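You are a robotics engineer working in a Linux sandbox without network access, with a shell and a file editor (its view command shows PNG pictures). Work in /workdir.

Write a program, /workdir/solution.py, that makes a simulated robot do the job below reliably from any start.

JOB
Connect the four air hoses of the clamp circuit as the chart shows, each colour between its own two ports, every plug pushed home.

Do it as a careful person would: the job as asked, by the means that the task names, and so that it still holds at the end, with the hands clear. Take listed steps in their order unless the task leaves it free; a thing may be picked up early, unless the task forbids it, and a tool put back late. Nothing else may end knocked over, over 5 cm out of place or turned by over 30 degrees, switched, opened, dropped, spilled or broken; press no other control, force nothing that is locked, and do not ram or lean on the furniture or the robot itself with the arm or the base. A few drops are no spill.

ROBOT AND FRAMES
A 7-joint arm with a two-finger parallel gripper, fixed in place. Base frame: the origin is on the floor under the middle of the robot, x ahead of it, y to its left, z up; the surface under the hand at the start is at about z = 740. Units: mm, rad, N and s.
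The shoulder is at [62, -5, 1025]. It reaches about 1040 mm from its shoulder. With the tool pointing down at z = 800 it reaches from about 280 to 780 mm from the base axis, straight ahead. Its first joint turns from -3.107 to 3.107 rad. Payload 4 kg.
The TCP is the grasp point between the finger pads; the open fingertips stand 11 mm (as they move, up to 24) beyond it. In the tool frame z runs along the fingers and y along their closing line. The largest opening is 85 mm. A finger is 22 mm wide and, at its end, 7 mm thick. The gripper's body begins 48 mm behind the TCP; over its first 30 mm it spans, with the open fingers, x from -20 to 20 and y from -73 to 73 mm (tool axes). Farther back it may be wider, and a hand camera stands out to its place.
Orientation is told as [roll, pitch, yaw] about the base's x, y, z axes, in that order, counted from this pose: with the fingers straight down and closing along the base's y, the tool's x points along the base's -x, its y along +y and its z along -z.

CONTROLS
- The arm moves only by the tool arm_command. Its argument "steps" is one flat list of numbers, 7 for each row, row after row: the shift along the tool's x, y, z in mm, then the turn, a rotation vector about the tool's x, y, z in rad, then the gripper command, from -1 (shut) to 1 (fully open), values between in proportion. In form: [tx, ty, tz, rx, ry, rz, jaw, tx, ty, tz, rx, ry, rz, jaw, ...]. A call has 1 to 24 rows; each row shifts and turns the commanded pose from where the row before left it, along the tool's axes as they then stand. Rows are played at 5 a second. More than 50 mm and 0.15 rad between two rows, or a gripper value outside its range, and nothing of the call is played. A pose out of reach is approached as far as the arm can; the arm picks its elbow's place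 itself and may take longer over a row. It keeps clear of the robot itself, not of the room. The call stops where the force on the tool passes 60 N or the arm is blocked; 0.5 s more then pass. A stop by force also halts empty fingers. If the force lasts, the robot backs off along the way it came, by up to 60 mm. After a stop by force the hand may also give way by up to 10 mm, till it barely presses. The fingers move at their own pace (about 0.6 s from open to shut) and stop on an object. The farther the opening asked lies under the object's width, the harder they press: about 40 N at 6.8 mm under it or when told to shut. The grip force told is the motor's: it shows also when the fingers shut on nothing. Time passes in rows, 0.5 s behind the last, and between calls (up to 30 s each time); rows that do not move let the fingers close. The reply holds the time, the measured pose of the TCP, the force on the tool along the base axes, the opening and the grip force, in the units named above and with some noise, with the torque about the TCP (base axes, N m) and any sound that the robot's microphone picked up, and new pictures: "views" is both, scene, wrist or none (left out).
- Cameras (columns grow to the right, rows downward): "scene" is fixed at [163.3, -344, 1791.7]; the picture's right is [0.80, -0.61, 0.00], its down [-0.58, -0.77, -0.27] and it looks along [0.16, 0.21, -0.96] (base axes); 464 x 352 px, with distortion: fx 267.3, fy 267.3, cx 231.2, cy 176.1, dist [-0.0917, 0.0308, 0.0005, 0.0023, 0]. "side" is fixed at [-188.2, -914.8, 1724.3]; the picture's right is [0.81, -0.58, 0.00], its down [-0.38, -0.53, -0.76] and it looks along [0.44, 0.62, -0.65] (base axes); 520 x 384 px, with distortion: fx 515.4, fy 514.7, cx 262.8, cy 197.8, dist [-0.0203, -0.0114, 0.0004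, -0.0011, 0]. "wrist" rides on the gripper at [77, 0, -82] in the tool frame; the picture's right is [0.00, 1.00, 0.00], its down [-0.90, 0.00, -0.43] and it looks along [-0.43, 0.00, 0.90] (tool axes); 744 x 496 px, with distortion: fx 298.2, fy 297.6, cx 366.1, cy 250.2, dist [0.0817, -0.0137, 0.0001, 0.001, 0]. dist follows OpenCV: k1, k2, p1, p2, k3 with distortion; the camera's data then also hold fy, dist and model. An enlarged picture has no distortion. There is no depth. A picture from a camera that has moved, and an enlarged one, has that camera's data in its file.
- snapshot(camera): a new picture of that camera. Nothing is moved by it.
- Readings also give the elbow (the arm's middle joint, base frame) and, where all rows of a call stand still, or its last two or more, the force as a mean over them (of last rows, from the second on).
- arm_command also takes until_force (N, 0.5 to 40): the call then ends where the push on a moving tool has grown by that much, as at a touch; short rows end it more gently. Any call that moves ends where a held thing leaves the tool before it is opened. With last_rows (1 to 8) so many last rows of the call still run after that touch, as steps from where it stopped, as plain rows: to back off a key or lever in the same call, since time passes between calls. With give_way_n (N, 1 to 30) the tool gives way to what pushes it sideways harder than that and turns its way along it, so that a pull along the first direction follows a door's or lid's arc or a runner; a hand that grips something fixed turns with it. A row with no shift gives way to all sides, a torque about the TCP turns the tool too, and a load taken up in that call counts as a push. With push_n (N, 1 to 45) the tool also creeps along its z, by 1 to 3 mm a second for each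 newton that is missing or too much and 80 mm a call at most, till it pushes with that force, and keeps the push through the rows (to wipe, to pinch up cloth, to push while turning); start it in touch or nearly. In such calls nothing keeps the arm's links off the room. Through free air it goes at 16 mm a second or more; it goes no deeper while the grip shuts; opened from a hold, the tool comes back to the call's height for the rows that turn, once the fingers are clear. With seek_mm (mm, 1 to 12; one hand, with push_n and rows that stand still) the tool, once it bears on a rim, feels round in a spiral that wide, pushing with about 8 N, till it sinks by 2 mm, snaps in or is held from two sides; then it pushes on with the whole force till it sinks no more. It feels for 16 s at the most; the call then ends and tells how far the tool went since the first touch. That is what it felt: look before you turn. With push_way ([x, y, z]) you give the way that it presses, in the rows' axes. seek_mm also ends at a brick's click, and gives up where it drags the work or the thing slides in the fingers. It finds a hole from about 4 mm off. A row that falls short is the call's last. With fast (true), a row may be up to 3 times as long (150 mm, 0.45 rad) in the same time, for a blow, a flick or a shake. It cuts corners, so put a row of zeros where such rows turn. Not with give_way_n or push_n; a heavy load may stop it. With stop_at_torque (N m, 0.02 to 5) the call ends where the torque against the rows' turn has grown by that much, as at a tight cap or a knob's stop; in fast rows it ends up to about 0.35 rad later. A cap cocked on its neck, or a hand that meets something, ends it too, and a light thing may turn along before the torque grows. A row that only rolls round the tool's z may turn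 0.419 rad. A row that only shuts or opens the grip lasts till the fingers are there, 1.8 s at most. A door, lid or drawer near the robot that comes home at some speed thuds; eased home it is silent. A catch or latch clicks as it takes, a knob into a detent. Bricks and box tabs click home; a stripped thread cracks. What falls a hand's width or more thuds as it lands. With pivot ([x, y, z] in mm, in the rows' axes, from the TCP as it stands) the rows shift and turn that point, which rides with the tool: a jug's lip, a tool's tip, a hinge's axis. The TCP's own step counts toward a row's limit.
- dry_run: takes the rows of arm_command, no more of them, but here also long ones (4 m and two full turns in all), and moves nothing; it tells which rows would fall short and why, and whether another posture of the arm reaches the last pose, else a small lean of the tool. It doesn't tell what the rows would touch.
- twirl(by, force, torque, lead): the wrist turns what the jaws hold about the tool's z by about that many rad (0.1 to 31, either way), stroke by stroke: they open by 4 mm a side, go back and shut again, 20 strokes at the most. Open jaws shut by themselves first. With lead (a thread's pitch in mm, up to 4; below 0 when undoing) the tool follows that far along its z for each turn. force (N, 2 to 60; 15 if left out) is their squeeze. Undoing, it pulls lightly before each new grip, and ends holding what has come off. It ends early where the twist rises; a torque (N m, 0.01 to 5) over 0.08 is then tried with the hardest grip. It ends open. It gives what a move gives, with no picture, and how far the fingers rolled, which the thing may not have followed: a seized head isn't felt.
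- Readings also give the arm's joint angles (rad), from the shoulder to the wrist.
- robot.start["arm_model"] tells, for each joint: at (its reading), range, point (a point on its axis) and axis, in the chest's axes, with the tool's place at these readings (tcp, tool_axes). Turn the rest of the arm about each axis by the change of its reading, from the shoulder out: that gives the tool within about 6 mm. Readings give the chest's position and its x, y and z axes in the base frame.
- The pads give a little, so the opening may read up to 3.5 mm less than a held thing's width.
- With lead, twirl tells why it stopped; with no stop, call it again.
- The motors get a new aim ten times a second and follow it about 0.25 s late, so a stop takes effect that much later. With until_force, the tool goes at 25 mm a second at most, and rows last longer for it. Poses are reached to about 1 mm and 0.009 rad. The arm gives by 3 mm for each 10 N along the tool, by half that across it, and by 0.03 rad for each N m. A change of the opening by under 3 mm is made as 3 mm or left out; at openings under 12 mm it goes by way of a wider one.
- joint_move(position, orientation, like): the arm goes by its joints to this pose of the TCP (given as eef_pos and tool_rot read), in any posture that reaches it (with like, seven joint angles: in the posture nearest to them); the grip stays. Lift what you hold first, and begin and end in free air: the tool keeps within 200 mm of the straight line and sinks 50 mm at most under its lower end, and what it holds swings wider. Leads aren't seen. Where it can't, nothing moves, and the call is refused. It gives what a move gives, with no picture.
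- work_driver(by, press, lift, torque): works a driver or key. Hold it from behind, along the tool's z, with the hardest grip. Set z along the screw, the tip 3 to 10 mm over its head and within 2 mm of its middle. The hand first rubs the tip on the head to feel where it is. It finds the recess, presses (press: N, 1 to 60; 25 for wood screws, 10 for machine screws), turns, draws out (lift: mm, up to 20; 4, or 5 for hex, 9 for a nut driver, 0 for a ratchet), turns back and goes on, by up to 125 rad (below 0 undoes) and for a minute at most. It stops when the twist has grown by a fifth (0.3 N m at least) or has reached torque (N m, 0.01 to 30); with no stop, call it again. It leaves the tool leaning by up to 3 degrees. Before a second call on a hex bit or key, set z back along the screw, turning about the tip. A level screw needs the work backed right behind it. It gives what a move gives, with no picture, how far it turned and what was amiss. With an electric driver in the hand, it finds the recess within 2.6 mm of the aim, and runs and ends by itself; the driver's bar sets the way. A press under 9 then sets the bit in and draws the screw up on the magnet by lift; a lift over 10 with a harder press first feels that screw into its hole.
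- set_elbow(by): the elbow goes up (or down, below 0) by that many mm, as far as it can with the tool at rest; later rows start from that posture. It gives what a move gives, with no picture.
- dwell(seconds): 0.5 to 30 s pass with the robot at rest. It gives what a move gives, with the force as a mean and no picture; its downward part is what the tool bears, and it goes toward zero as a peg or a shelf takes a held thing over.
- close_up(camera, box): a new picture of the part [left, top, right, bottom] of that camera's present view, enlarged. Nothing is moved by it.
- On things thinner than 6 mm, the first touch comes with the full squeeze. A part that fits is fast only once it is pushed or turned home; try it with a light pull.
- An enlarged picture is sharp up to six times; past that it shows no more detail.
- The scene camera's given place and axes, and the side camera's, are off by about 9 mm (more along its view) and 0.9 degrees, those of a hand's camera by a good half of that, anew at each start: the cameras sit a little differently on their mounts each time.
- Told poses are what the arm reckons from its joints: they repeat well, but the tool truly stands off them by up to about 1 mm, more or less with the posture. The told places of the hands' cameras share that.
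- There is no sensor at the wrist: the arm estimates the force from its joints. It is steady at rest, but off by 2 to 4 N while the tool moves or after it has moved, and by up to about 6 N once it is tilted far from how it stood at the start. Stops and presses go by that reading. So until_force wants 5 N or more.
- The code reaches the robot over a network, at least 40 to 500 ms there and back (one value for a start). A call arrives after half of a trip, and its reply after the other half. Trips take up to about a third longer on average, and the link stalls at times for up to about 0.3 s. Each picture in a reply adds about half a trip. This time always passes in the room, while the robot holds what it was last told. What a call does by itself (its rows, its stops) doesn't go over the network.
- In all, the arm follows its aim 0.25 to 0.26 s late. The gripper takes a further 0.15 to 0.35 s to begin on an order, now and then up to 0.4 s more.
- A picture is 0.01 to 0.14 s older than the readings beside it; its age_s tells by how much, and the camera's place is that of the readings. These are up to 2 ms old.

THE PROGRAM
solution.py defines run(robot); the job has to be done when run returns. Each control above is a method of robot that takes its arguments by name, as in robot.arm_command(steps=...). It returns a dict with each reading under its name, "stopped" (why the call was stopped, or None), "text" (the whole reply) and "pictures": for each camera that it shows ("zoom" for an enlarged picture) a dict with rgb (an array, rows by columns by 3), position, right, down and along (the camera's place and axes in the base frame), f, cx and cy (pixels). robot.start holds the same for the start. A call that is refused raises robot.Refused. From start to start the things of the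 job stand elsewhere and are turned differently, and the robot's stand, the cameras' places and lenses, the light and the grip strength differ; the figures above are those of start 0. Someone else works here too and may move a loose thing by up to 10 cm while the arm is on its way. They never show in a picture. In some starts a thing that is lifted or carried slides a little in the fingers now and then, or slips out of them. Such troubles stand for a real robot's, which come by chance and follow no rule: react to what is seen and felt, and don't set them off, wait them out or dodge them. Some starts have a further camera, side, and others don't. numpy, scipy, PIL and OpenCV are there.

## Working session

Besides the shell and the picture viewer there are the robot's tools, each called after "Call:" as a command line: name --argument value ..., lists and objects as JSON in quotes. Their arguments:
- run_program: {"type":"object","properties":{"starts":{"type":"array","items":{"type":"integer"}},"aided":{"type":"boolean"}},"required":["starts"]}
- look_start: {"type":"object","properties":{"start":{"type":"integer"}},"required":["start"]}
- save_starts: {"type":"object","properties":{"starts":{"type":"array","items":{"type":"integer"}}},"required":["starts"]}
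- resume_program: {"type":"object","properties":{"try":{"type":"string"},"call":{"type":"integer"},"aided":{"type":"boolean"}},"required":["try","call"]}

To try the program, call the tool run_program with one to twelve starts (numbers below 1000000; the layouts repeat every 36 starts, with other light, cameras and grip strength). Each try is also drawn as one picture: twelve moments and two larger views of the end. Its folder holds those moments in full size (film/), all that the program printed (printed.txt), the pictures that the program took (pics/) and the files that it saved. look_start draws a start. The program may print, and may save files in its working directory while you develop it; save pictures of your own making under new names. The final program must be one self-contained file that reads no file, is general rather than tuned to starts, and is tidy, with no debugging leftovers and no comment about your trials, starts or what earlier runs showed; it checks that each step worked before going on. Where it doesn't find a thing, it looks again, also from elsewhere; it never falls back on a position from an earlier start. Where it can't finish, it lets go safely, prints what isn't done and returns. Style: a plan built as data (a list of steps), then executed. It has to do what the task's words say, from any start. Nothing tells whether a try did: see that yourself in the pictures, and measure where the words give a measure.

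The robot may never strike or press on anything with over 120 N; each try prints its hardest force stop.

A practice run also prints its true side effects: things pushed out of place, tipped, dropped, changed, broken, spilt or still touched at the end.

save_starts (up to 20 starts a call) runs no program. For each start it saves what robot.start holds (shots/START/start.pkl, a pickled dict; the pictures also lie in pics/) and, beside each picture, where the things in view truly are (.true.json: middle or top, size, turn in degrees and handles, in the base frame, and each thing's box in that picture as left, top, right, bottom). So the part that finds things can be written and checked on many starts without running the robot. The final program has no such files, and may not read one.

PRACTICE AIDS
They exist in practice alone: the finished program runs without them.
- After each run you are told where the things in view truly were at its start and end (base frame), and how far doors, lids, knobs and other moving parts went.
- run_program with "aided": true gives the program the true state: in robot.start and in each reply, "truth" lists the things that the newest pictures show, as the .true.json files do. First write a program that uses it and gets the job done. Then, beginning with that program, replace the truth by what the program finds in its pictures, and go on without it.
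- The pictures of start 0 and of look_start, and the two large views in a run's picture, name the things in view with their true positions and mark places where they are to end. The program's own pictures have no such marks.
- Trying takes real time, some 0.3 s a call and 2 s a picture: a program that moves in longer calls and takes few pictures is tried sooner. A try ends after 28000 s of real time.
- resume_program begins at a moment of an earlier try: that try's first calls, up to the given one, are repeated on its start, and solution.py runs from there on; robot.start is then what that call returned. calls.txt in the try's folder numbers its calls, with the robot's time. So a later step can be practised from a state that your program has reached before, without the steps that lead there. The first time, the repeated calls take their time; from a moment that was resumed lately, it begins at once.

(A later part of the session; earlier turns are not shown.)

```bash
cd /workdir && cat src/a_base.py src/e_arm.py
```

```text
"""Connect the four air hoses of the clamp circuit.

The hand camera finds the board and is calibrated on its ports. Each plug is then found in two
or more pictures, taken with a leaning hand, stood upright over its port and pushed home.
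Units: mm, rad, N. Poses are 4 x 4 matrices in the base frame unless said otherwise.
"""
import collections
import copy
import functools
import itertools

import cv2
import numpy as np
from scipy import ndimage
from scipy.optimize import least_squares
from scipy.spatial.transform import Rotation

# ------------------------------------------------------------------ the parts
# Board frame: origin on the bench under port P, x towards the chart, y to the left, z up.
PORTS = {"AIR": (12, 120), "P": (0, 0), "A": (64, 26), "B": (64, -26),
         "IN": (0, -110), "OUT": (0, -165), "PUSH": (84, -100), "PULL": (84, -195)}
PORT_HEIGHT = 58.0
BENCH_Z = 740.0                       # first guess; measured from the ports
BENCH = ((-175, 490), (-700, 505))
SUPPLY = ((-23, 91), (87, 151), (0, 46))
BRASS_PARTS = [((x - 11, x + 11), (y - 11, y + 11), (44, PORT_HEIGHT)) for x, y in PORTS.values()] + [
    ((-43, -24), (28, 40), (24, 37)), ((-43, -24), (-40, -28), (24, 37)),       # silencers
    ((-9, 7), (-210, -186), (24, 40))]                                          # throttle screw
BLOCKS = BRASS_PARTS + [
    SUPPLY,
    ((-46, 130), (-278, 180), (0, 13)),                                         # plate
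    ((43, 86), (99, 143), (44, 58)),                                            # gauge
    ((-26, 87), (-53, 53), (0, 46)), ((86, 120), (-25, 25), (0, 50)),           # valve, its button
    ((-25, 23), (-189, -82), (0, 46)),                                          # throttle
    ((51, 103), (-211, -81), (0, 46)), ((72, 96), (-254, -210), (18, 42)),      # cylinder, its rod
    ((485, 560), (-700, 505), (0, 90))]                                         # back rail
SUPPLY_LINE = np.array([(88, 120, 26), (120, 120, 24), (141, 128, 14), (162, 149, 6), (190, 190, 5),
                        (215, 210, 5), (245, 222, 5), (300, 229, 5), (485, 238, 5)], float)
CHART_FOOT, CHART_TOP, CHART_SPAN = (240, 0), (385, 280), (-262, 162)
# The lines of the chart's legend, in the order of work, and where the colour swatch of each is.
LEGEND = {("OUT", "PUSH"): (253, 122, 26), ("AIR", "P"): (267, 122, 53),
          ("B", "PULL"): (253, -72, 26), ("A", "IN"): (267, -72, 53)}

# A plug, along its axis from the middle of the coloured sleeve.
SLEEVE_RADIUS, SLEEVE_HALF, STEM_END, FERRULE_END = 7.5, 13.0, 26.0, -23.0
RIB_RADIUS, RIM_RADIUS, SHOULDER_RADIUS, FERRULE_RADIUS, NECK_RADIUS = 8.0, 7.05, 6.7, 5.0, 3.6
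STEM_RADIUS, STEM_LENGTH = 3.0, STEM_END - SLEEVE_HALF
HOSE_RADIUS, HOSE_LENGTH = 2.0, 290.0
HUES = {"red": 2.5, "yellow": 44.5, "green": 135.0, "blue": 219.5}

UP = np.array([0.0, 0.0, 1.0])
TOOL_DOWN = np.diag([-1.0, 1.0, -1.0])


class Trouble(Exception):
    """A step did not work; the message says how."""


# ------------------------------------------------------------------ geometry
def unit(v):
    v = np.asarray(v, float)
    return v / np.maximum(np.linalg.norm(v, axis=-1, keepdims=True), 1e-12)


def heading(angle):
    return np.array([np.cos(angle), np.sin(angle), 0.0])


def bearing(vector):
    return np.arctan2(vector[1], vector[0])


def wrap(angle):
    return (angle + np.pi) % (2 * np.pi) - np.pi


def turn(vector):
    return Rotation.from_rotvec(vector).as_matrix()


def turn_of(matrix):
    return Rotation.from_matrix(matrix).as_rotvec()


def pose(axes=np.eye(3), place=(0, 0, 0)):
    T = np.eye(4)
    T[:3, :3], T[:3, 3] = axes, place
    return T


def inverse(T):
    return pose(T[:3, :3].T, -T[:3, :3].T @ T[:3, 3])


def carried(T, points):
    return np.asarray(points, float) @ T[:3, :3].T + T[:3, 3]


def shifted(T, by):
    return pose(T[:3, :3], T[:3, 3] + by)


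def across(axis, hint=UP):
    """The unit vector square to the axis that is nearest to the hint."""
    rest = hint - axis * (hint @ axis)
    return unit(rest) if np.linalg.norm(rest) > 1e-6 else across(axis, np.roll(hint, 1))


def between(A, B, shares):
    """Poses on the straight way from A to B."""
    shares = np.asarray(shares, float)[:, None]
    T = np.tile(np.eye(4), (len(shares), 1, 1))
    T[:, :3, :3] = A[:3, :3] @ turn(shares * turn_of(A[:3, :3].T @ B[:3, :3]))
    T[:, :3, 3] = A[:3, 3] + shares * (B[:3, 3] - A[:3, 3])
    return T


def gap(A, B):
    """Distance and angle between two poses."""
    return np.linalg.norm(B[:3, 3] - A[:3, 3]), np.linalg.norm(turn_of(A[:3, :3].T @ B[:3, :3]))


def cut_up(way, stride, angle):
    """A list of poses, cut into steps of at most this stride and angle (the first left out)."""
    steps = []
    for A, B in zip(way, way[1:]):
        far, turned = gap(A, B)
        n = max(1, int(np.ceil(max(far / stride, turned / angle))))
        steps.extend(between(A, B, np.arange(1, n + 1) / n))
    return np.array(steps)


def tool_pose(reading):
    return pose(Rotation.from_euler("xyz", reading["tool_rot"]).as_matrix() @ TOOL_DOWN,
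                reading["eef_pos"])


class Kinematics:
    """The arm's joints, for many postures at once."""

    def __init__(self, start):
        model = start["arm_model"]
        chest = pose(np.array(start["chest axes"], float).T, start["chest position"])
        self.at = np.array(model["at"])
        self.low, self.high = np.array(model["range"]).T
        self.points = carried(chest, model["point"])
        self.axes = unit(np.array(model["axis"]) @ chest[:3, :3].T)
        self.tool = chest @ pose(turn(turn_of(np.array(model["tool_axes"]).T)), model["tcp"])
        self.cross = np.cross(np.eye(3), self.axes[:, None, :])

    def forward(self, q):
        """Tool poses, joint places and joint axes."""
        R, t = np.tile(np.eye(3), (len(q), 1, 1)), np.zeros((len(q), 3))
        places, axes = np.empty((2, len(q), 7, 3))
        for i, K in enumerate(self.cross):
            places[:, i], axes[:, i] = R @ self.points[i] + t, R @ self.axes[i]
            d = (q[:, i] - self.at[i])[:, None, None]
            R = R @ (np.eye(3) + np.sin(d) * K + (1 - np.cos(d)) * (K @ K))
            t = places[:, i] - R @ self.points[i]
        T = np.tile(np.eye(4), (len(q), 1, 1))
        T[:, :3, :3], T[:, :3, 3] = R @ self.tool[:3, :3], R @ self.tool[:3, 3] + t
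        return T, places, axes

    def stray(self, q, offsets):
        """For each posture, what takes the told pose of the hand to the true one if the joints read this far off."""
        return self.forward(q + offsets)[0] @ np.linalg.inv(self.forward(q)[0])

    def _step(self, q, goal, swivel=None):
        T, places, axes = self.forward(q)
        error = np.hstack([(goal[:, :3, 3] - T[:, :3, 3]) / 300,
                           turn_of(goal[:, :3, :3] @ T[:, :3, :3].transpose(0, 2, 1))])
        Jt = np.concatenate([np.cross(axes, T[:, None, :3, 3] - places) / 300, axes], axis=2)
        if swivel is not None:
            Jt[:, 2] = 0
        J = Jt.transpose(0, 2, 1)
        dq = (Jt @ np.linalg.solve(J @ Jt + 2e-4 * np.eye(6), error[..., None]))[..., 0]
        dq *= np.minimum(1, 0.5 / np.abs(dq).max(axis=1, keepdims=True).clip(1e-9))
        return q + dq, np.linalg.norm(error, axis=1)

    def margin(self, q):
        """How far the postures are from the joints' ends, a stretched elbow or wrist and the robot's back."""
        ends = np.minimum(q - self.low, self.high - q).min(axis=-1)
        return np.min([ends, q[..., 3] - 0.25, q[..., 5] - 0.2, 2.5 - np.abs(q[..., 0])], axis=0)

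    def solve(self, goals, swivel):
        """Elbow-up postures with the third joint at swivel, and their margins (below 0: none)."""
        wrist = goals[:, :3, 3] - 310 * goals[:, :3, 2] - self.points[0]
        q = np.tile([0.0, 0.7, 0.0, 1.4, 0.0, 1.0, 0.0], (len(goals), 1))
        q[:, 0], q[:, 2] = np.arctan2(wrist[:, 1], wrist[:, 0]), swivel
        T = self.forward(q)[0]
        q[:, 6] = -np.arctan2(np.sum(goals[:, :3, 0] * T[:, :3, 1], axis=1),
                              np.sum(goals[:, :3, 0] * T[:, :3, 0], axis=1))
        for _ in range(22):
            q, error = self._step(q, goals, swivel)
        q = wrap(q)
        return q, np.where((error < 2e-3) & (q[:, 1] > -0.5), self.margin(q), -1.0)

    def follow(self, q, ways):
        """Postures along ways (n, steps, 4, 4) as rows would move the arm, and their margins."""
        trail, margin = [], self.margin(q)
        for goal in ways.transpose(1, 0, 2, 3):
            before = q
            for _ in range(3):
                q, error = self._step(q, goal)
            jerky = (error > 5e-3) | (np.abs(q - before).max(axis=1) > 0.7)
            margin = np.minimum(margin, np.where(jerky, -1.0, self.margin(q)))
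            trail.append(q)
        return np.stack(trail, axis=1), margin


# ------------------------------------------------------------------ pictures
class View:
    """One picture, taken in the posture q. The camera's pose as told is corrected by the two given poses."""

    def __init__(self, picture, fix=np.eye(4), stray=np.eye(4), q=None):
        self.rgb, self.q = np.asarray(picture["rgb"], np.float32), q
        axes = np.stack([picture["right"], picture["down"], picture["along"]], axis=1)
        self.told = stray @ pose(turn(turn_of(axes)), picture["position"])
        self.camera = self.told @ fix
        self.f = np.array([picture["f"], picture.get("fy", picture["f"])])
        self.middle = np.array([picture["cx"], picture["cy"]])
        self.dist = np.array(picture.get("dist", np.zeros(5)), float)
        self.size = np.array(self.rgb.shape[1::-1])

    @property
    def eye(self):
        return self.camera[:3, 3]

    def depth(self, points):
        return (np.asarray(points) - self.eye) @ self.camera[:3, 2]

    def pixels(self, points):
        local = carried(inverse(self.camera), points)
        x, y = np.moveaxis(local[..., :2] / local[..., 2:].clip(1.0), -1, 0).clip(-2, 2)
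        k1, k2, p1, p2, k3 = self.dist
        r2 = x * x + y * y
        bend = 1 + r2 * (k1 + r2 * (k2 + r2 * k3))
        return np.stack([x * bend + 2 * p1 * x * y + p2 * (r2 + 2 * x * x),
                         y * bend + p1 * (r2 + 2 * y * y) + 2 * p2 * x * y], -1) * self.f + self.middle

    def rays(self, pixels):
        if not len(pixels):
            return np.zeros((0, 3))
        K = np.array([[self.f[0], 0, self.middle[0]], [0, self.f[1], self.middle[1]], [0, 0, 1]])
        flat = cv2.undistortPoints(np.asarray(pixels, float).reshape(-1, 1, 2), K, self.dist)[:, 0]
        return unit(np.c_[flat, np.ones(len(flat))] @ self.camera[:3, :3].T)

    def at_height(self, pixels, z):
        rays = self.rays(pixels)
        return self.eye + rays * ((z - self.eye[2]) / rays[:, 2])[:, None]

    def shows(self, pixels, rim=2):
        return np.all((pixels >= rim) & (pixels <= self.size - 1 - rim), axis=-1)


def sample(image, pixels):
    """The image's values at these pixels, interpolated; 0 outside."""
    flat = np.asarray(pixels, np.float32).reshape(-1, 2)
    grid = np.pad(flat, ((0, -len(flat) % 512), (0, 0))).reshape(-1, 512, 2)
    values = cv2.remap(image, grid, None, cv2.INTER_LINEAR)
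    return values.reshape(-1, *image.shape[2:])[:len(flat)].reshape(*np.shape(pixels)[:-1], *image.shape[2:])


def balanced(rgb):
    """The picture without its colour cast, judged by its grey parts."""
    few = rgb[::4, ::4].reshape(-1, 3)
    few = few[(few.min(axis=1) > 25) & (few.max(axis=1) < 245)]
    gain = np.ones(3, np.float32)
    for spread in (0.3, 0.15):
        even = few * gain
        grey = few[np.ptp(even, axis=1) < spread * even.max(axis=1)]
        if len(grey) > 100:
            gain = np.median(grey.mean(axis=1, keepdims=True) / grey, axis=0)
    return rgb * gain.astype(np.float32)


# ------------------------------------------------------------------ moving and looking
SWIVELS = np.array([0.0, 0.45, -0.45, 0.9, -0.9])
SIGHT = unit([-0.2, 0.0, 1.0])            # tool frame: the middle of what the camera sees past the fingers


class Arm:
    """The robot's controls in terms of poses."""

    def __init__(self, robot):
        self.robot, self.reading = robot, robot.start
        self.joints = Kinematics(robot.start)
        self.opening = WIDE_OPENING
        self.fix, self.offsets = np.eye(4), np.zeros(7)       # errors of the camera's mount and of the joints
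        first = View(robot.start["pictures"]["wrist"])
        self.mount, self.picture_size = inverse(self.tool) @ first.told, first.size
        self.lens = robot.start["pictures"]["wrist"]

    @property
    def stray(self):
        return self.joints.stray(self.q[None], self.offsets)[0]

    @property
    def tool(self):
        return self.stray @ tool_pose(self.reading)

    @property
    def q(self):
        return np.array(self.reading["joint angles"], float)

    @property
    def force(self):
        return np.array(self.reading["contact_force"], float)

    def play(self, rows, **options):
        jaw = float(np.clip(2 * self.opening / WIDE_OPENING - 1, -1, 1))
        self.reading = self.robot.arm_command(steps=[float(x) for row in rows for x in (*row, jaw)], **options)
        return self.reading

    def grip(self, opening):
        self.opening = opening
        self.play(np.zeros((1, 6)))

    @property
    def held_back(self):
        """Whether something in the way ended the last move."""
        return any(word in (self.reading["stopped"] or "") for word in ("force", "blocked"))

    def heard(self, sound):
        return any(line.startswith("heard") and sound in line for line in self.reading["text"].splitlines())

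    def row(self, shift):
        """The row for a shift that is given in the base frame."""
        return np.r_[shift @ self.tool[:3, :3], 0, 0, 0]

    def rows_to(self, poses):
        before = np.concatenate([self.tool[None], poses[:-1]])
        back = before[:, :3, :3].transpose(0, 2, 1)
        return np.hstack([np.einsum("nij,nj->ni", back, poses[:, :3, 3] - before[:, :3, 3]),
                          turn_of(back @ poses[:, :3, :3])])

    def move(self, *way, stride=30.0, touch=None):
        """Through these poses by rows. Tells whether the tool got there; touch (N) ends it early."""
        options = {"until_force": touch} if touch else {}
        steps = cut_up([self.tool, *way], stride, min(0.141, stride / 200))
        for part in np.array_split(steps, -(-len(steps) // 20)):
            part = np.concatenate([cut_up([self.tool, part[0]], 48, 0.145), part[1:]])
            self.play([*self.rows_to(part), np.zeros(6)], **options)
            far, turned = gap(self.tool, part[-1])
            if self.reading["stopped"] or far > 6 or turned > 0.06:
                return False
        return True

    def swing(self, q):
        """To this posture by the joints; by rows along the same way if that is refused."""
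        goal = self.joints.forward(q[None])[0][0]
        try:
            self.reading = self.robot.joint_move(
                position=goal[:3, 3].tolist(), like=q.tolist(),
                orientation=Rotation.from_matrix(goal[:3, :3] @ TOOL_DOWN).as_euler("xyz").tolist())
        except self.robot.Refused:
            return self.move(*self.joints.forward(np.linspace(self.q, q, 12)[1:])[0])
        return not self.reading["stopped"] and gap(self.tool, goal)[0] < 10

    def look(self):
        return View(self.robot.snapshot(camera="wrist")["pictures"]["wrist"], self.fix, self.stray, self.q)

    def look_closely(self, point, radius):
        """An enlarged picture of what lies within this radius of the point."""
        view = View(self.lens)
        view.camera = self.tool @ self.mount @ self.fix
        half = np.array([1.5, 1.0]) * max(42.0, radius * view.f[0] / view.depth(point))
        half = np.minimum(half, self.picture_size / 2)
        middle = view.pixels(point).clip(half, self.picture_size - half)
        box = [int(x) for x in (*(middle - half), *(middle + half))]
        return View(self.robot.close_up(camera="wrist", box=box)["pictures"]["zoom"], self.fix, self.stray)

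    def tool_in(self, view):
        """The tool's pose when this picture was taken."""
        return view.told @ inverse(self.mount)

    def sight_pose(self, target, direction, distance, roll):
        """The tool pose that looks at the target along this direction; roll is where the picture's top lies."""
        direction = unit(direction)
        top = across(direction, heading(roll))
        axes = (np.stack([top, np.cross(direction, top), direction], axis=1)
                @ np.stack([np.cross([0, 1, 0], SIGHT), [0, 1, 0], SIGHT]))
        return pose(axes, target - distance * direction - axes @ self.mount[:3, 3])
```

```bash
cd /workdir && cat src/f_plan.py
```

```text
# ------------------------------------------------------------------ planning
HOVER, HIGH = 32.0, 110.0                 # the last look before a grasp; the way down to it
LEAN_COSTS = {35: 0.0, 45: 0.1, 55: 0.6, 70: 0.2, 90: 0.0, 110: 0.2}   # degrees between fingers and plug
SEATING_LEANS = (35, 45, 55)
AZIMUTHS = np.radians(np.arange(-180, 180, 15))
HANG, HANG_OUT = 250.0, 55.0              # how far a free plug hangs under its upright mate, and away from the hand
TOUCHDOWN = 205.0                         # how far from its mate's port that plug is set down
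# How that plug may come to lie: its distance from the port, and how far it turns the way its hose is wound.
LANDINGS = [(168, 0.6), (160, 0.4), (160, 0.8)]
# Ways to lift a free hose: a cost, and how far along, upright and swung the plug is when its mate hangs free.
LIFTS = [(0, 0, 0.8, 0), (0.1, 0, 0.8, 0.6), (0.3, 0.5, 0.8, 0.6), (0.4, 0.5, 0.45, 0.3)]
SPOTS = [*itertools.product((-105, 185), range(-420, 330, 45)),        # free bench round the board
         *itertools.product((-50, 5, 60, 115), (-420, -375, -330, 235, 280, 325))]
OVER_PORT = 45.0                          # a carried plug arrives this far over its home
LEG = 5                                   # poses for each leg of a way
FORESIGHT, NO_PROSPECT = 0.3, 2.5         # how much the next move's cost counts; the cost of having no next move

# The tool's way from the grasp on; the port it ends at, if any; where a loose plug will then lie.
Move = collections.namedtuple("Move", "cost way grasp port spot")
# A route for a plug: stations(plug, azimuth of the hand); the bearing of the plug's mate from the port; how far
# that bearing turns on the way, if the mate is home; else where it will lie, and the sign of the winding for that.
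Route = collections.namedtuple("Route", "cost port stations outward sweep spot sense")


def held_plug(lean, bite):
    """A plug in the tool frame whose axis passes this far inside the pads' leading corner."""
    sin, cos = np.sin(np.radians(lean)), np.cos(np.radians(lean))
    axis, inward = np.array([sin, 0, cos]), np.array([cos, 0, -sin])
    on_axis = np.array([-np.copysign(PAD_HALF, cos), 0, fingertip(HOLD_OPENING)]) + bite * inward
    on_pads = bite * abs(cos) / -sin, min(bite * sin / abs(cos), (2 * PAD_HALF - bite * abs(cos)) / sin)
    return Plug(on_axis + (np.sign(cos) * np.mean(on_pads) + 2 * (lean in SEATING_LEANS)) * axis, axis)


def pose_holding(held, plug, side):
    """The tool pose that puts the held plug here, with the camera to this side of it."""
    inward = across(held.axis, np.array([held.axis[2], 0, -held.axis[0]]))
    side = across(plug.axis, side)
    axes = (np.stack([plug.axis, side, np.cross(plug.axis, side)], axis=1)
            @ np.stack([held.axis, inward, np.cross(held.axis, inward)]))
    return pose(axes, plug.middle - axes @ held.middle)


class Grasp:
    """A way to take a plug, or its hose stub mm behind it; side is where the camera is."""

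    def __init__(self, plug, lean, bite, side, stub=0.0):
        self.plug, self.side, self.stub, self.held = plug, side, stub, held_plug(lean, bite)
        self.tool = pose_holding(self.held, plug, side)
        self.cost = 0.05 * (10 - bite) + LEAN_COSTS[lean] + 0.5 * abs(self.tool[2, 1]) + stub / 100
        self.q = self.q_high = None


def sides_of(plug):
    """Directions square to the plug from which a hand can come down on it."""
    top, rolls = across(plug.axis), AZIMUTHS[:, None]
    sides = np.cos(rolls) * top + np.sin(rolls) * np.cross(plug.axis, top)
    return sides[np.abs(np.cross(sides, plug.axis)[:, 2]) < 0.6]


def raised(poses, height):
    poses = np.array(poses)
    poses[..., 2, 3] += height
    return poses


def backed(tools, distance):
    """Tool poses drawn back upwards in the plane between the fingers."""
    tools = np.array(tools)
    closing = tools[..., :3, 1]
    tools[..., :3, 3] += distance * unit(UP - closing * closing[..., 2:])
    return tools


def azimuth_of(tool, held):
    """To which side of the plug the hand is once the plug is stood upright the shortest way."""
    stand = Rotation.align_vectors([-UP], [tool[:3, :3] @ held.axis])[0].as_matrix()
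    return bearing(-stand @ tool[:3, 2])


def both_ways(angle):
    """The turns, of up to 4 rad, that come to this angle."""
    short = wrap(angle)
    return [way for way in (short, short - np.copysign(2 * np.pi, short)) if abs(way) < 4]


def winding(route, azimuth, swing):
    """How far the hose ends up wound round a hand that starts at this azimuth; at 0 it falls away from it."""
    if route.sweep is None:
        return wrap(route.outward - azimuth - swing - np.pi)
    return wrap(route.outward - route.sweep - azimuth - np.pi) + route.sweep - swing


def carry_way(grasp, route, azimuth, swing):
    """Tool poses that take the held plug through the route's stations.

    A station is a place for the plug, how far it is upright by then and how far it is swung."""
    stand = Rotation.align_vectors([-UP], [grasp.plug.axis])[0].as_rotvec()
    stations = [(grasp.plug.middle, 0, 0), (grasp.plug.middle + 45 * UP, 0, 0), *route.stations(grasp.plug, azimuth)]
    table = np.array([[*place, upright, swung] for place, upright, swung in stations])
    table = np.concatenate([np.linspace(a, b, LEG + 1)[1:] for a, b in zip(table, table[1:])])
    way = np.tile(np.eye(4), (len(table), 1, 1))
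    way[:, :3, :3] = turn(table[:, 4:] * swing * UP) @ turn(table[:, 3:4] * stand) @ grasp.tool[:3, :3]
    way[:, :3, 3] = table[:, :3] - way[:, :3, :3] @ grasp.held.middle
    return way


class Planner:
    """Grasps and ways for one hose. It shuns what it has tried since the last plug went home."""

    def __init__(self, room, joints, colour, ports):
        self.room, self.joints, self.colour, self.ports = room, joints, colour, ports
        self.known_costs = {}             # seat costs worked out in this round
        self.routes = []                  # for a free hose, in this round
        self.forget()

    def forget(self):
        self.rounds = 0                   # plans asked for
        self.taken = []                   # grasps
        self.laid = []                    # spots
        self.seatings = []                # ports and the hand's azimuth there

    @property
    def free_ports(self):
        return [port for port in self.ports if port not in self.room.seated]

    @property
    def anchor(self):
        """Where the hose leaves its seated plug, or None."""
        return next((self.room.home(port).at(FERRULE_END) for port in self.ports if port in self.room.seated), None)

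    def next_move(self, plugs):
        """Seats one of the loose plugs; else lays one where it is easier to take; else drags the hose there."""
        self.rounds += 1
        self.known_costs = {}
        self.routes = [route for port in self.ports if self.anchor is None for route in self.laying_routes(port)]
        fresh = [plug for plug in plugs if sum(plug.off(g.plug)[0] < 10 for g in self.taken) < 2]
        move = self.seating(self.plug_grasps(fresh, plugs, SEATING_LEANS))
        if move is None or (self.anchor is None and move.cost > 4 and len(self.laid) < 2):
            shift = self.shifting(self.plug_grasps(fresh, plugs, LEAN_COSTS))
            if move is None or (shift and self.prospect([shift.spot]) < FORESIGHT * (move.cost - 1.5)):
                move = shift or self.shifting(self.hose_grasps(plugs))
        if move is None:
            raise Trouble("it lies where it cannot be taken")
        self.taken.append(move.grasp)
        if move.port is None:
            self.laid.append(move.spot)
        return move

    # ---- grasps
    def workable(self, grasps, cloud):
        """Those of the grasps that are free and in reach, one for each posture, cheapest first."""
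        room, joints = self.room, self.joints
        grasps = [g for g in grasps if g.tool[2, 2] < -0.45]
        for g in grasps:
            g.cost += sum(far < 10 and turned < 0.35 for far, turned in (gap(g.tool, old.tool) for old in self.taken))
        tools = np.array([g.tool for g in grasps]).reshape(-1, 4, 4)
        for back, opening in ((0, GRIP_OPENING), (0, HOLD_OPENING), (14, GRIP_OPENING), (HOVER, GRIP_OPENING),
                              (65, GRIP_OPENING)):
            if not grasps:
                return []
            fingers, rest = room.clearance(backed(tools, back), opening)
            pinched, brushed = brushing(cloud, backed(tools, back), opening)
            costs = (0.06 * (5 - fingers).clip(0) + 0.03 * (12 - rest).clip(0)
                     + 0.25 * pinched.clip(0, 4) + 0.02 * brushed.clip(0, 15))
            for g, cost in zip(grasps, costs):
                g.cost += cost
            free = (fingers > 0.5) & (rest > 4)
            grasps, tools = list(itertools.compress(grasps, free)), tools[free]
        found = []
        ways = raised(np.repeat(backed(tools, HOVER)[:, None], 4, axis=1), np.linspace(0, HIGH, 4))
        for swivel in SWIVELS if grasps else []:
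            low, margin = joints.solve(tools, swivel)
            trail, on_the_way = joints.follow(low, ways)
            margin = np.minimum(margin, on_the_way)
            free = (margin > 0.08) & (room.arm_clearance(joints.forward(low)[1]) > 8)
            for i in np.nonzero(free)[0]:
                g = copy.copy(grasps[i])
                g.q, g.q_high = low[i], trail[i, -1]
                g.cost += 0.3 * abs(swivel) + 3 * max(0, 0.3 - margin[i])
                found.append(g)
        return sorted(found, key=lambda g: g.cost)

    def acceptable(self, grasps, others):
        """The workable grasps, with these plugs in the way too; the more rounds, the less choosy."""
        loose, self.room.loose = self.room.loose, self.room.loose + others
        grasps = self.workable(grasps, self.room.cloud())
        self.room.loose = loose
        return [g for g in grasps if g.cost < 1.5 + 0.5 * self.rounds + g.stub / 100]

    def plug_grasps(self, wanted, plugs, leans):
        grasps = []
        for plug in wanted:
            grasps += self.acceptable([Grasp(plug, *how) for how in itertools.product(leans, (7, 10), sides_of(plug))],
                                      [mate for mate in plugs if mate is not plug])
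        return sorted(grasps, key=lambda g: g.cost)

    def hose_grasps(self, plugs):
        """Grasps on the hose near a loose plug, or near where it runs out of sight."""
        cloud, anchor, grasps = self.room.hoses[self.colour], self.anchor, []
        if not len(cloud):
            return []
        farthest = cloud[np.linalg.norm(cloud - (cloud.mean(axis=0) if anchor is None else anchor), axis=1).argmax()]
        ends = [plug.at(FERRULE_END) for plug in plugs] or [farthest]
        for middle, direction in stretches(cloud):
            to_end = min((end - middle for end in ends), key=np.linalg.norm)
            hold = self.room.settled(Plug(middle, direction * np.copysign(1, direction @ to_end)), HOSE_RADIUS)
            stub = np.linalg.norm(to_end) - FERRULE_END + (0 if plugs else 30)
            if 40 < stub < (170 if anchor is None else 130):
                grasps += [Grasp(hold, *how, stub) for how in itertools.product((70, 90, 110), (2, 7), sides_of(hold))]
        return self.acceptable(grasps, plugs)

    def ease(self, plugs):
        """For each of these lying plugs, the cost of the best plain leaning grasp (3 if there is none)."""
        costs = {id(plug): 3.0 for plug in plugs}
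        grasps = [Grasp(plug, lean, 7, UP) for plug in plugs for lean in (35, 45)]
        for g in self.workable(grasps, self.room.cloud(but=self.colour)):
            costs[id(g.plug)] = min(costs[id(g.plug)], g.cost)
        return np.array(list(costs.values()))

    def clutter(self, a, b):
        """A cost for the other hoses round the line from a to b."""
        return 0.03 * min(30, np.sum(rod_distance(self.room.cloud(but=self.colour), a, b) < 40))

    def prospect(self, spots):
        """A cost for seating a plug that may lie on any of these spots."""
        costs = []
        for spot in spots:
            grasps = [Grasp(spot, lean, 7, UP) for lean in SEATING_LEANS]
            move = self.seating(self.workable(grasps, self.room.cloud(but=self.colour)), patience=400)
            costs.append(min(FORESIGHT * move.cost, NO_PROSPECT) if move else NO_PROSPECT)
        return np.mean(costs)

    def first_workable(self, moves):
        """The cheapest move that the arm can follow without touching anything. Their ways come as functions."""
        room, joints = self.room, self.joints
        moves = sorted(moves, key=lambda move: move.cost)
        for start in range(0, len(moves), 100):
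            some = moves[start:start + 100]
            ways = np.array([move.way() for move in some])
            trails, margins = joints.follow(np.array([move.grasp.q for move in some]), ways)
            for i in np.argsort([move.cost for move in some] + 3 * (0.3 - margins).clip(0)):
                if margins[i] > 0.08 and room.arm_clearance(joints.forward(trails[i])[1]).min() > 8:
                    fingers, rest = room.clearance(ways[i, 2:-3], HOLD_OPENING)
                    if fingers.min() > 1 and rest.min() > 5:
                        return some[i]._replace(way=ways[i])
        return None

    # ---- to a port
    def seat_costs(self, held, port):
        """What it costs to push the held plug home with the hand at each azimuth (inf: no room)."""
        room, cloud = self.room, self.room.cloud(but=self.colour)
        tools = np.array([pose_holding(held, room.home(port), heading(a)) for a in AZIMUTHS])
        cost = np.zeros(len(tools))
        for height, back, opening in ((-2, 0, HOLD_OPENING), (0, 0, GRIP_OPENING), (0, 25, GRIP_OPENING),
                                      (25, 0, HOLD_OPENING), (50, 0, HOLD_OPENING), (75, 0, HOLD_OPENING)):
            poses = raised(tools, height)
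            poses[:, :3, 3] -= back * poses[:, :3, 2]
            fingers, rest = room.clearance(poses, opening)
            pinched, brushed = brushing(cloud, poses, opening)
            cost += 0.06 * (12 - rest).clip(0) + 0.15 * pinched.clip(0, 6) + 0.03 * brushed.clip(0, 20)
            cost[(fingers < -4) | (rest < 5)] = np.inf
        over = room.home(port).at(-10)
        cost += [0.1 * min(7, np.sum(rod_distance(cloud, over, over + 125 * heading(a)) < 25)) for a in AZIMUTHS]
        for other in room.seated:                             # a plug between the camera and the port
            cost += [2.5 * ramp(rod_distance(room.home(other).at(-10), over, over + 125 * heading(a)), 16, 8)
                     for a in AZIMUTHS]
        for old_port, azimuth in self.seatings:
            cost += (old_port == port) & (np.abs(wrap(AZIMUTHS - azimuth)) < 0.5)
        return cost

    def arrival(self, port, height, upright=1):
        home = self.room.home(port).middle
        return [(home + height * UP, upright, 1), (home + OVER_PORT * UP, 1, 1), (home, 1, 1)]

    def tethered_stations(self, port, halfway, late, plug, _):
        """For a plug whose mate is home: up, across and down. If late, it is stood upright only over the port."""
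        bench = self.room.bench
        return [(np.r_[plug.middle[:2], max(bench + 130, plug.middle[2] + 55)], 0.4 if late else 0.3, 0),
                (np.r_[halfway[:2], bench + 190], 0.5 if late else 0.8, 0.5),
                *self.arrival(port, 110, 0.7 if late else 1)]

    def tethered_routes(self, plug):
        """For a plug whose mate is home: routes that pass the mate on either side."""
        port, = self.free_ports
        first, last = self.anchor - plug.middle, self.anchor - self.room.ports[port]
        routes = []
        for sweep, late in itertools.product(both_ways(bearing(last) - bearing(first)), (False, True)):
            radius = max(70, np.cos(sweep / 2) * np.linalg.norm([first[:2], last[:2]], axis=1).mean())
            halfway = self.anchor - radius * heading(bearing(first) + sweep / 2)
            stations = functools.partial(self.tethered_stations, port, halfway, late)
            cost = 0.3 * max(0, abs(sweep) - np.pi) + 0.2 * late
            routes.append(Route(cost, port, stations, bearing(last), sweep, None, 0))
        return routes

    def laying_stations(self, port, tip, early, upright, swung, plug, azimuth):
        """Up till the mate hangs free, across, down with the mate at tip, and to the port."""
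        start, foot = (np.r_[place[:2], self.room.bench] for place in (plug.middle, self.room.ports[port]))
        down = tip + HANG_OUT * heading(azimuth)
        return [(start + 0.3 * early * (down - start) + 200 * UP, upright - 0.4, 0.2 * swung),
                (start + early * (down - start) + (HANG + 150) * UP, upright, swung),
                (down + (HANG + 150) * UP, 1, 0.9), (down + HANG * UP, 1, 1),
                ((down + foot) / 2 + 190 * UP, 1, 1), *self.arrival(port, 75)]

    def laying_routes(self, port):
        """For a free hose: routes to this port on which the other plug comes to lie on the bench, easy to take."""
        room, foot = self.room, np.r_[self.room.ports[port][:2], self.room.bench]
        ways = [(a, sense) for a in np.radians(np.arange(0, 360, 10)) for sense in (1, -1)
                if room.is_open(foot + TOUCHDOWN * heading(a), 32)
                and room.distance(foot + np.outer((165, TOUCHDOWN), heading(a)), False).min() > 30]
        mates = [[Plug(foot + far * heading(a) + SLEEVE_RADIUS * UP, heading(a + sense * turned))
                  for far, turned in LANDINGS] for a, sense in ways]
        room.seated[port] = self.colour
        costs = self.ease(sum(mates, [])).reshape(-1, len(LANDINGS)).mean(axis=1)
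        costs += [self.clutter(foot + 60 * heading(a), foot + TOUCHDOWN * heading(a)) for a, _ in ways]
        routes = []
        for i in np.argsort(costs):
            angle, sense = ways[i]
            if all(route.sense != sense or abs(wrap(route.outward - angle)) > 0.45 for route in routes):
                cost, tip = costs[i] + self.prospect(mates[i][1:]), foot + TOUCHDOWN * heading(angle)
                for extra, *lift in LIFTS:
                    stations = functools.partial(self.laying_stations, port, tip, *lift)
                    routes.append(Route(cost + extra, port, stations, angle, None, mates[i][0], sense))
        del room.seated[port]
        return routes

    def finishing(self, port, height):
        """A grasp on the plug that stands in this port, so far above its home."""
        self.rounds += 1
        room, cloud = self.room, self.room.cloud()
        plug = Plug(room.home(port).at(-np.clip(height, 3, 7)), -UP)
        grasps = self.workable([Grasp(plug, lean, 7, heading(a)) for lean in SEATING_LEANS for a in AZIMUTHS],
                               cloud[rod_distance(cloud, plug.at(-25), plug.at(20)) > 13])
        if not grasps:
            raise Trouble(f"its plug in {port} cannot be taken")
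        self.taken.append(grasps[0])
        return grasps[0]

    def seating(self, grasps, patience=8000):
        """The cheapest move that takes a plug to a free port, out of no more than so many."""
        if not grasps:
            return None
        routes, moves = self.routes if self.anchor is None else self.tethered_routes(grasps[0].plug), []
        for grasp, route in itertools.product(grasps[:14], routes):
            key = (route.port, *grasp.held.middle, *self.room.seated)
            if key not in self.known_costs:
                self.known_costs[key] = self.seat_costs(grasp.held, route.port)
            start = azimuth_of(grasp.tool, grasp.held)
            for azimuth, cost in zip(AZIMUTHS, self.known_costs[key] + grasp.cost + route.cost):
                for swing in both_ways(azimuth - start):
                    wound = winding(route, start, swing)
                    wound = wound * route.sense or abs(wound)
                    if np.isfinite(cost) and 0.1 * abs(route.sense) <= wound < 2.0 + 0.1 * self.rounds:
                        way = functools.partial(carry_way, grasp, route, azimuth, swing)
                        moves.append(Move(cost + 0.15 * abs(swing) + 0.5 * max(0, wound - 1.2),
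                                          way, grasp, route.port, route.spot))
        return self.first_workable(moves[::1 + len(moves) // patience])

    # ---- to a better place on the bench
    def shift_way(self, grasp, spot):
        """Tool poses that lay a plug on the spot: stem first if it is held itself, else trailing its hose."""
        level = Rotation.align_vectors([unit(grasp.plug.axis * [1, 1, 0])], [grasp.plug.axis])[0].as_matrix()
        axes = turn(wrap(bearing(spot.axis) - bearing(grasp.plug.axis)) * UP) @ level @ grasp.tool[:3, :3]
        laid, top = pose(axes, spot.at(-grasp.stub) - axes @ grasp.held.middle), 125 + 0.8 * grasp.stub
        way = [grasp.tool, backed(grasp.tool, 45), raised(grasp.tool, max(55, top - grasp.plug.middle[2] + spot.middle[2]))]
        if grasp.stub:
            ahead = shifted(laid, (grasp.stub + 25) * spot.axis)
            way += [raised(ahead, top), raised(ahead, grasp.stub + 20), raised(laid, 20), raised(laid, 8)]
        else:
            way += [shifted(laid, top * UP - 50 * spot.axis), raised(laid, 30), raised(laid, 1.5)]
        way = np.concatenate([between(A, B, np.arange(1, LEG + 1) / LEG) for A, B in zip(way, way[1:])])
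        if grasp.stub and self.anchor is not None:
            out = way[:, :3, 3] + way[:, :3, :3] @ grasp.held.middle - self.anchor
            tether = max(HOSE_LENGTH - 20 - 1.2 * grasp.stub, np.linalg.norm(grasp.plug.middle - self.anchor))
            way[:, :3, 3] -= unit(out) * (np.linalg.norm(out, axis=1, keepdims=True) - tether).clip(0)
        return way

    def shifting(self, grasps):
        """The cheapest move that lays a plug where it is easy to take."""
        if not grasps:
            return None
        room, anchor = self.room, self.anchor
        spots = [Plug([x, y, SLEEVE_RADIUS], heading(a)).moved(room.board) for x, y in SPOTS for a in AZIMUTHS[::2]]
        if anchor is None:
            spots = [spot for spot in spots if spot.off(grasps[0].plug)[0] < 300 and room.is_open(spot.middle, 110)]
        else:
            spots = [spot for spot in spots
                     if np.linalg.norm(out := spot.at(FERRULE_END) - anchor) < 190 and unit(out) @ spot.axis > -0.2]
        spots = [spot for spot in spots if room.distance(spot.middle[None], False)[0] >= room.REACH]
        eases, ranked, moves = self.ease(spots), [], []
        for spot, cost in zip(spots, eases):
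            beside = [c for other, c in zip(spots, eases) if other.off(spot)[0] < 1 and other.off(spot)[1] < 0.6]
            cost += np.mean(beside) + self.clutter(spot.at(-90), spot.at(30))
            cost += sum(far < 50 and turned < 0.8 for far, turned in map(spot.off, [grasps[0].plug, *self.laid]))
            if anchor is not None:                            # a bent hose turns the plug when it is let go
                cost += max(0, 0.4 - unit(spot.middle - anchor) @ spot.axis)
            far, turned = grasps[0].plug.off(spot)
            ranked.append((cost + far / 300 + 0.25 * turned, spot))
        for rank, (cost, spot) in enumerate(sorted(ranked, key=lambda entry: entry[0])):
            turned = [Plug(spot.middle, turn(a * UP) @ spot.axis) for a in ([0] if anchor is None else [0.35, -0.35])]
            cost += self.prospect(turned) if rank * len(turned) < 32 else NO_PROSPECT
            moves += [Move(g.cost + cost, functools.partial(self.shift_way, g, spot), g, None, spot) for g in grasps[:8]]
        return self.first_workable(moves)
```

```bash
cd /workdir && cat src/dev.py src/s1.py brief.sh; cat ed.py tx.py; ls runs
```

```text
# ================= development hooks =================
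import pickle, time as _time
np.set_printoptions(precision=1, suppress=True, linewidth=200)
LOG = open('log.txt', 'w') if __import__('os').path.basename(__import__('os').getcwd()) != 'workdir' else None
TXT = open('texts.txt', 'w') if LOG else None
def log(*a):
    if LOG: print(*a, file=LOG, flush=True)
class Spy:
    def __init__(s, r): s.r = r; s.start = r.start; s.Refused = r.Refused; s.n = 0; s.truth = []; s.pic = None; s.peak = 0
    def __getattr__(s, name):
        f = getattr(s.r, name)
        def call(**k):
            s.n += 1
            try: o = f(**k)
            except s.Refused as e:
                log(s.n, 'REFUSED', name, str(e)[:150]); raise
            if o.get('truth') is not None:
                t = o['truth']; s.truth = t['things'] if isinstance(t, dict) else t
            if name in ('close_up', 'snapshot'): s.pic = o['pictures']
            if LOG: print('#%d' % s.n, name, {a: b for a, b in k.items() if a != 'steps'}, len(k.get('steps', [])) // 7, o['text'].replace('\n', ' | '), file=TXT, flush=True)
            if o.get('contact_force'): s.peak = max(getattr(s, 'peak', 0), o['contact_force'][2])
            extra = [l for l in o['text'].split('\n') if l.startswith('heard')]
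            if o.get('stopped') or (extra and extra != ['heard: snap']) or 'push_n' in k or VERBOSE[0]:
                log('   #%d' % s.n, name, {a: b for a, b in k.items() if a in ('until_force', 'push_n', 'seek_mm')}, 'stopped:', (o.get('stopped') or '')[:70], extra, o.get('eef_pos'), 'F', o.get('contact_force'), 'w', o.get('grip_width'))
            return o
        return call
VERBOSE = [0]
def B(job, p): return carried(inverse(job.room.board), p)
def BP(job, p):
    q = p.moved(inverse(job.room.board)); return f"{q.middle} h{np.degrees(np.arctan2(q.axis[1], q.axis[0])):.0f} t{np.degrees(np.arcsin(q.axis[2])):.0f}"
def true_plugs(job, colour): return [x for x in job.arm.robot.truth if x['name'] == colour + ' hose plug']
def err(job, colour, p):
    t = true_plugs(job, colour)
    if not t: return ''
    x = min(t, key=lambda x: np.linalg.norm(p.middle - x['centre']))
    return f"err {p.at(1.5) - x['centre']} tilt {x['tilt']}"
def hook(cls, name, before=None, after=None):
    f = getattr(cls, name)
    def g(self, *a, **k):
        if before: before(self, *a, **k)
        try: r = f(self, *a, **k)
        except Trouble as e:
            log('   #%d TROUBLE in' % (self.arm.robot.n if hasattr(self, 'arm') else 0), name, e); raise
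        if after: after(self, r, *a, **k)
        return r
    setattr(cls, name, g)
def N(job): return '#%d %.0fs' % (job.arm.robot.n, job.arm.reading['time_s'])
hook(Job, 'measure_board', after=lambda j, r, *a: log(N(j), r, 'board', j.room.board[:3, 3], np.degrees(np.arctan2(j.room.board[1, 0], j.room.board[0, 0])).round(1), 'fix', j.arm.fix[:3, 3], {c: B(j, h)[:2].round() for c, h in j.hints.items()}))
def _loc(j, r, c, anchor):
    log(N(j), 'locate', c, [BP(j, p) + ' ' + err(j, c, p) for p in r[0]], 'others', len(j.room.loose))
    pickle.dump(dict(plugs=[p.__dict__ for p in r[0]], colour=c, q=j.arm.q, fix=j.arm.fix, offsets=j.arm.offsets, hints=j.hints, loose=[p.__dict__ for p in j.room.loose], room={k: v for k, v in j.room.__dict__.items() if k != 'loose'}), open('loc%03d.pkl' % j.arm.robot.n, 'wb'))
hook(Job, 'locate', after=_loc)
def _mv(p, m, plugs):
    g = m.grasp; b = p.room.board[:3, :3].T @ -m.way[-1, :3, 2]
    log('  plan', m.port and '%s az %.0f' % (m.port, np.degrees(bearing(b))) or 'SHIFT', 'from', BP(p, g.plug), 'stub %.0f' % g.stub if g.stub else '', 'lean %.0f cost %.1f' % (np.degrees(np.arctan2(g.held.axis[0], g.held.axis[2])), g.cost), 'spot', m.spot and BP(p, m.spot))
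hook(Planner, 'next_move', after=_mv)
hook(Job, 'pick', after=lambda j, r, *a: log(N(j), ' picked w', j.arm.reading['grip_width'], 'F', j.arm.force))
def _held(j, r, c):
    if not r: return log(N(j), ' HIDDEN')
    p = j.held.moved(j.arm.tool_in(r))
    log(N(j), ' held', 'd', j.held.middle - j.taken.middle, 'taken', np.round(j.taken.middle, 2).tolist(), 'lean %.1f' % np.degrees(np.arctan2(j.held.axis[0], j.held.axis[2])), err(j, c, p))
hook(Job, 'look_at_held', after=_held)
def _seat0(j, *a): VERBOSE[0] = SEAT_VERBOSE
def _seat1(j, r, *a): VERBOSE[0] = 0; log(N(j), ' seated')
SEAT_VERBOSE = 0
hook(Job, 'insert', before=_seat0, after=_seat1)
def _p0(j, *a): j.arm.robot.peak = 0
hook(Job, 'press', before=_p0, after=lambda j, r, *a: log(N(j), ' press', r[0], 'depth %.1f peak %.0f' % (r[1], j.arm.robot.peak)))
def _rec(j, c): VERBOSE[0] = 0
hook(Job, 'put_back', before=_rec)
def _ins(j, r, p):
    log(N(j), 'inspect', p.colour, r, [(B(j, x['centre']).round().tolist()) for x in true_plugs(j, p.colour)])
hook(Job, 'inspect', after=_ins)
hook(Job, 'read_chart', after=lambda j, r: log(N(j), 'chart', list(j.colours.values())))
_ho = height_over
def height_over(home, tints):
    r = _ho(home, tints); log('  height', r, [_ho(home, [t]) for t in tints] and np.array([_ho(home, [t]) for t in tints], float), np.array([np.degrees(np.arccos(unit(t.view.eye - home.middle)[2])) for t in tints]).round()); return r
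for _n in ('advance', 'carry', 'travel', 'seat'): hook(Job, _n)
for _n in ('sweep', 'push_again', 'holds_fast', 'finish'): hook(Job, _n, after=lambda j, r, *a, _n=_n: log(N(j), ' ' + _n.upper(), r, {k: np.degrees(v) for k, v in j.sweeps.items() if v and _n == 'sweep'}))
hook(Job, 'rise', after=lambda j, r, *a, **k: r or log(N(j), ' RISE HELD', j.arm.tool[:3, 3], j.arm.force))
WATCH = 0
_move = Arm.move
def _watch(self, *way, **k):
    r = _move(self, *way, **k)
    if WATCH and k.get('touch') == SNAG and k.get('stride') == 28:
        self.robot.snapshot(camera='scene'); j = JOB[0]
        c = min((x for x in self.robot.truth if 'plug' in x['name']), key=lambda x: np.linalg.norm(self.tool[:3, 3] - x['centre']))['name']
        log('    leg', B(j, carried(self.tool, j.held.middle)).round(), 'az %.0f' % np.degrees(bearing(j.room.board[:3, :3].T @ -self.tool[:3, 2])), [(B(j, x['centre']).round().tolist(), x['tilt']) for x in self.robot.truth if x['name'] == c], self.force)
    return r
Arm.move = _watch
JOB = []
hook(Job, 'measure_board', before=lambda j, *a: JOB.append(j))
def resumed(robot, run_dir, loc, start):
    """A Job as it stood at a locate of an earlier try."""
    spy = Spy(robot); first = pickle.load(open(f'/workdir/shots/{start}/start.pkl', 'rb')); now = spy.start
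    spy.start = first; job = Job(spy); spy.start = now
    d = pickle.load(open(f'/workdir/{run_dir}/loc{loc:03d}.pkl', 'rb'))
    job.room = Room.__new__(Room); job.room.__dict__.update(d['room']); job.room.loose = []
    job.arm.fix = d['fix']; job.arm.offsets = d.get('offsets', np.zeros(7)); job.hints = d.get('hints', {})
    job.arm.reading = now if now.get('eef_pos') else spy.dwell(seconds=0.5)
    w = job.arm.reading['grip_width']; job.arm.opening = 0 if w < 18 else w
    JOB.append(job)
    return job
_run = run
def run(robot):
    spy = Spy(robot); t = _time.process_time()
    try: _run(spy)
    except Exception:
        import traceback; log(traceback.format_exc()[-900:]); print('CRASH, see log')
    for cam in ('scene', 'side'):
        try: spy.snapshot(camera=cam)
        except spy.Refused: pass
    log('calls', spy.n, 'cpu', round(_time.process_time() - t))
exec(open('/workdir/src/dev.py').read())
import re, types
CASES = {(392, -44): ('028_start13', 358, 373, 13, 'red', 'IN', 35), (298, -559): ('028_start15', 228, 244, 15, 'green', 'PULL', 55),
         (457, -252): ('026_start7', 219, 236, 7, 'green', 'PULL', 35)}
def run(robot):
    p = np.array(robot.start['eef_pos'])
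    d, loc, call, s, colour, port, lean = CASES[min(CASES, key=lambda k: np.linalg.norm(p[:2] - k))]
    job = resumed(robot, 'runs/' + d, loc, s); job.room.hoses[colour] = np.zeros((0, 3))
    line = next(l for l in open(f'/workdir/runs/{d}/log.txt') if l.startswith('#%d ' % call) and 'held' in l)
    job.taken = job.held = Plug(eval(re.search(r'taken (\[.*?\])', line)[1]), held_plug(lean, 7).axis)
    log('over', job.hoses_over(job.room.ports[port], 12))
    try: job.seat(colour, types.SimpleNamespace(held=job.taken), port)
    except Trouble as e: print(e)
    job.withdraw()
    print(''.join(l[:130] + '\n' for l in open('log.txt').read().splitlines() if ' held ' not in l))
#!/bin/bash
# brief.sh dir : plans and troubles only
./show.sh $1 ${2:-120} | grep -v -E "height|inspect [a-z]+ True|locate|chart" | sed -E 's/ t-?[0-9]+//g; s/\.[0-9]* /  /g; s/ 7.5\]/]/g; s/ +/ /g; s/the force on the tool changed by as much as was aske/touch/'
def sub(path, old, new):
    path='/workdir/src/'+path
    s=open(path).read(); assert s.count(old)==1,(path,old[:60],s.count(old)); open(path,'w').write(s.replace(old,new))
def cut(path, a, b, new):
    path='/workdir/src/'+path
    s=open(path).read(); assert s.count(a)==1,(a,s.count(a)); i=s.index(a); j=s.index(b,i); open(path,'w').write(s[:i]+new+s[j:])
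import sys,re,numpy as np
run,a,b=sys.argv[1],int(sys.argv[2]),int(sys.argv[3])
for l in open(f'runs/{run}/texts.txt'):
    m=re.match(r'#(\d+) (\w+)',l)
    if not m or not a<=int(m[1])<=b: continue
    g=lambda k:(re.search(k+r': (\[[^\]]*\]|[-\d.]+)',l) or [0,''])[1]
    if m[2] in('close_up','snapshot'): print(m[1],m[2]); continue
    print(m[1],m[2][:5],g('eef_pos'),g('tool_rot'),'F',g('contact_force'),'M',g('moment'),'w',g('grip_width'),g('gripper_force'),*re.findall(r'heard: \w+|stopped[^|]{0,50}',l))
002_start1
003_start0
004_start5
005_start5
006_start0
007_start0
008_start0
009_start0
010_start1
010_start12
010_start14
010_start16
010_start18
010_start19
010_start4
010_start6
011_start1
012_start1
013_start1
014_start1
015_start1
015_start14
015_start6
016_start1
016_start14
016_start6
017_start1
017_start12
017_start14
017_start18
017_start19
017_start6
018_start1
018_start14
018_start18
018_start6
019_start0
019_start12
019_start19
019_start2
020_start10
020_start11
020_start3
020_start4
020_start5
020_start7
020_start8
020_start9
021_start4
022_start4
023_start10
024_start3
025_start3
026_start3
026_start4
026_start5
026_start7
027_start4
028_start10
028_start11
028_start13
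028_start15
028_start16
028_start17
029_start13
030_start7
```

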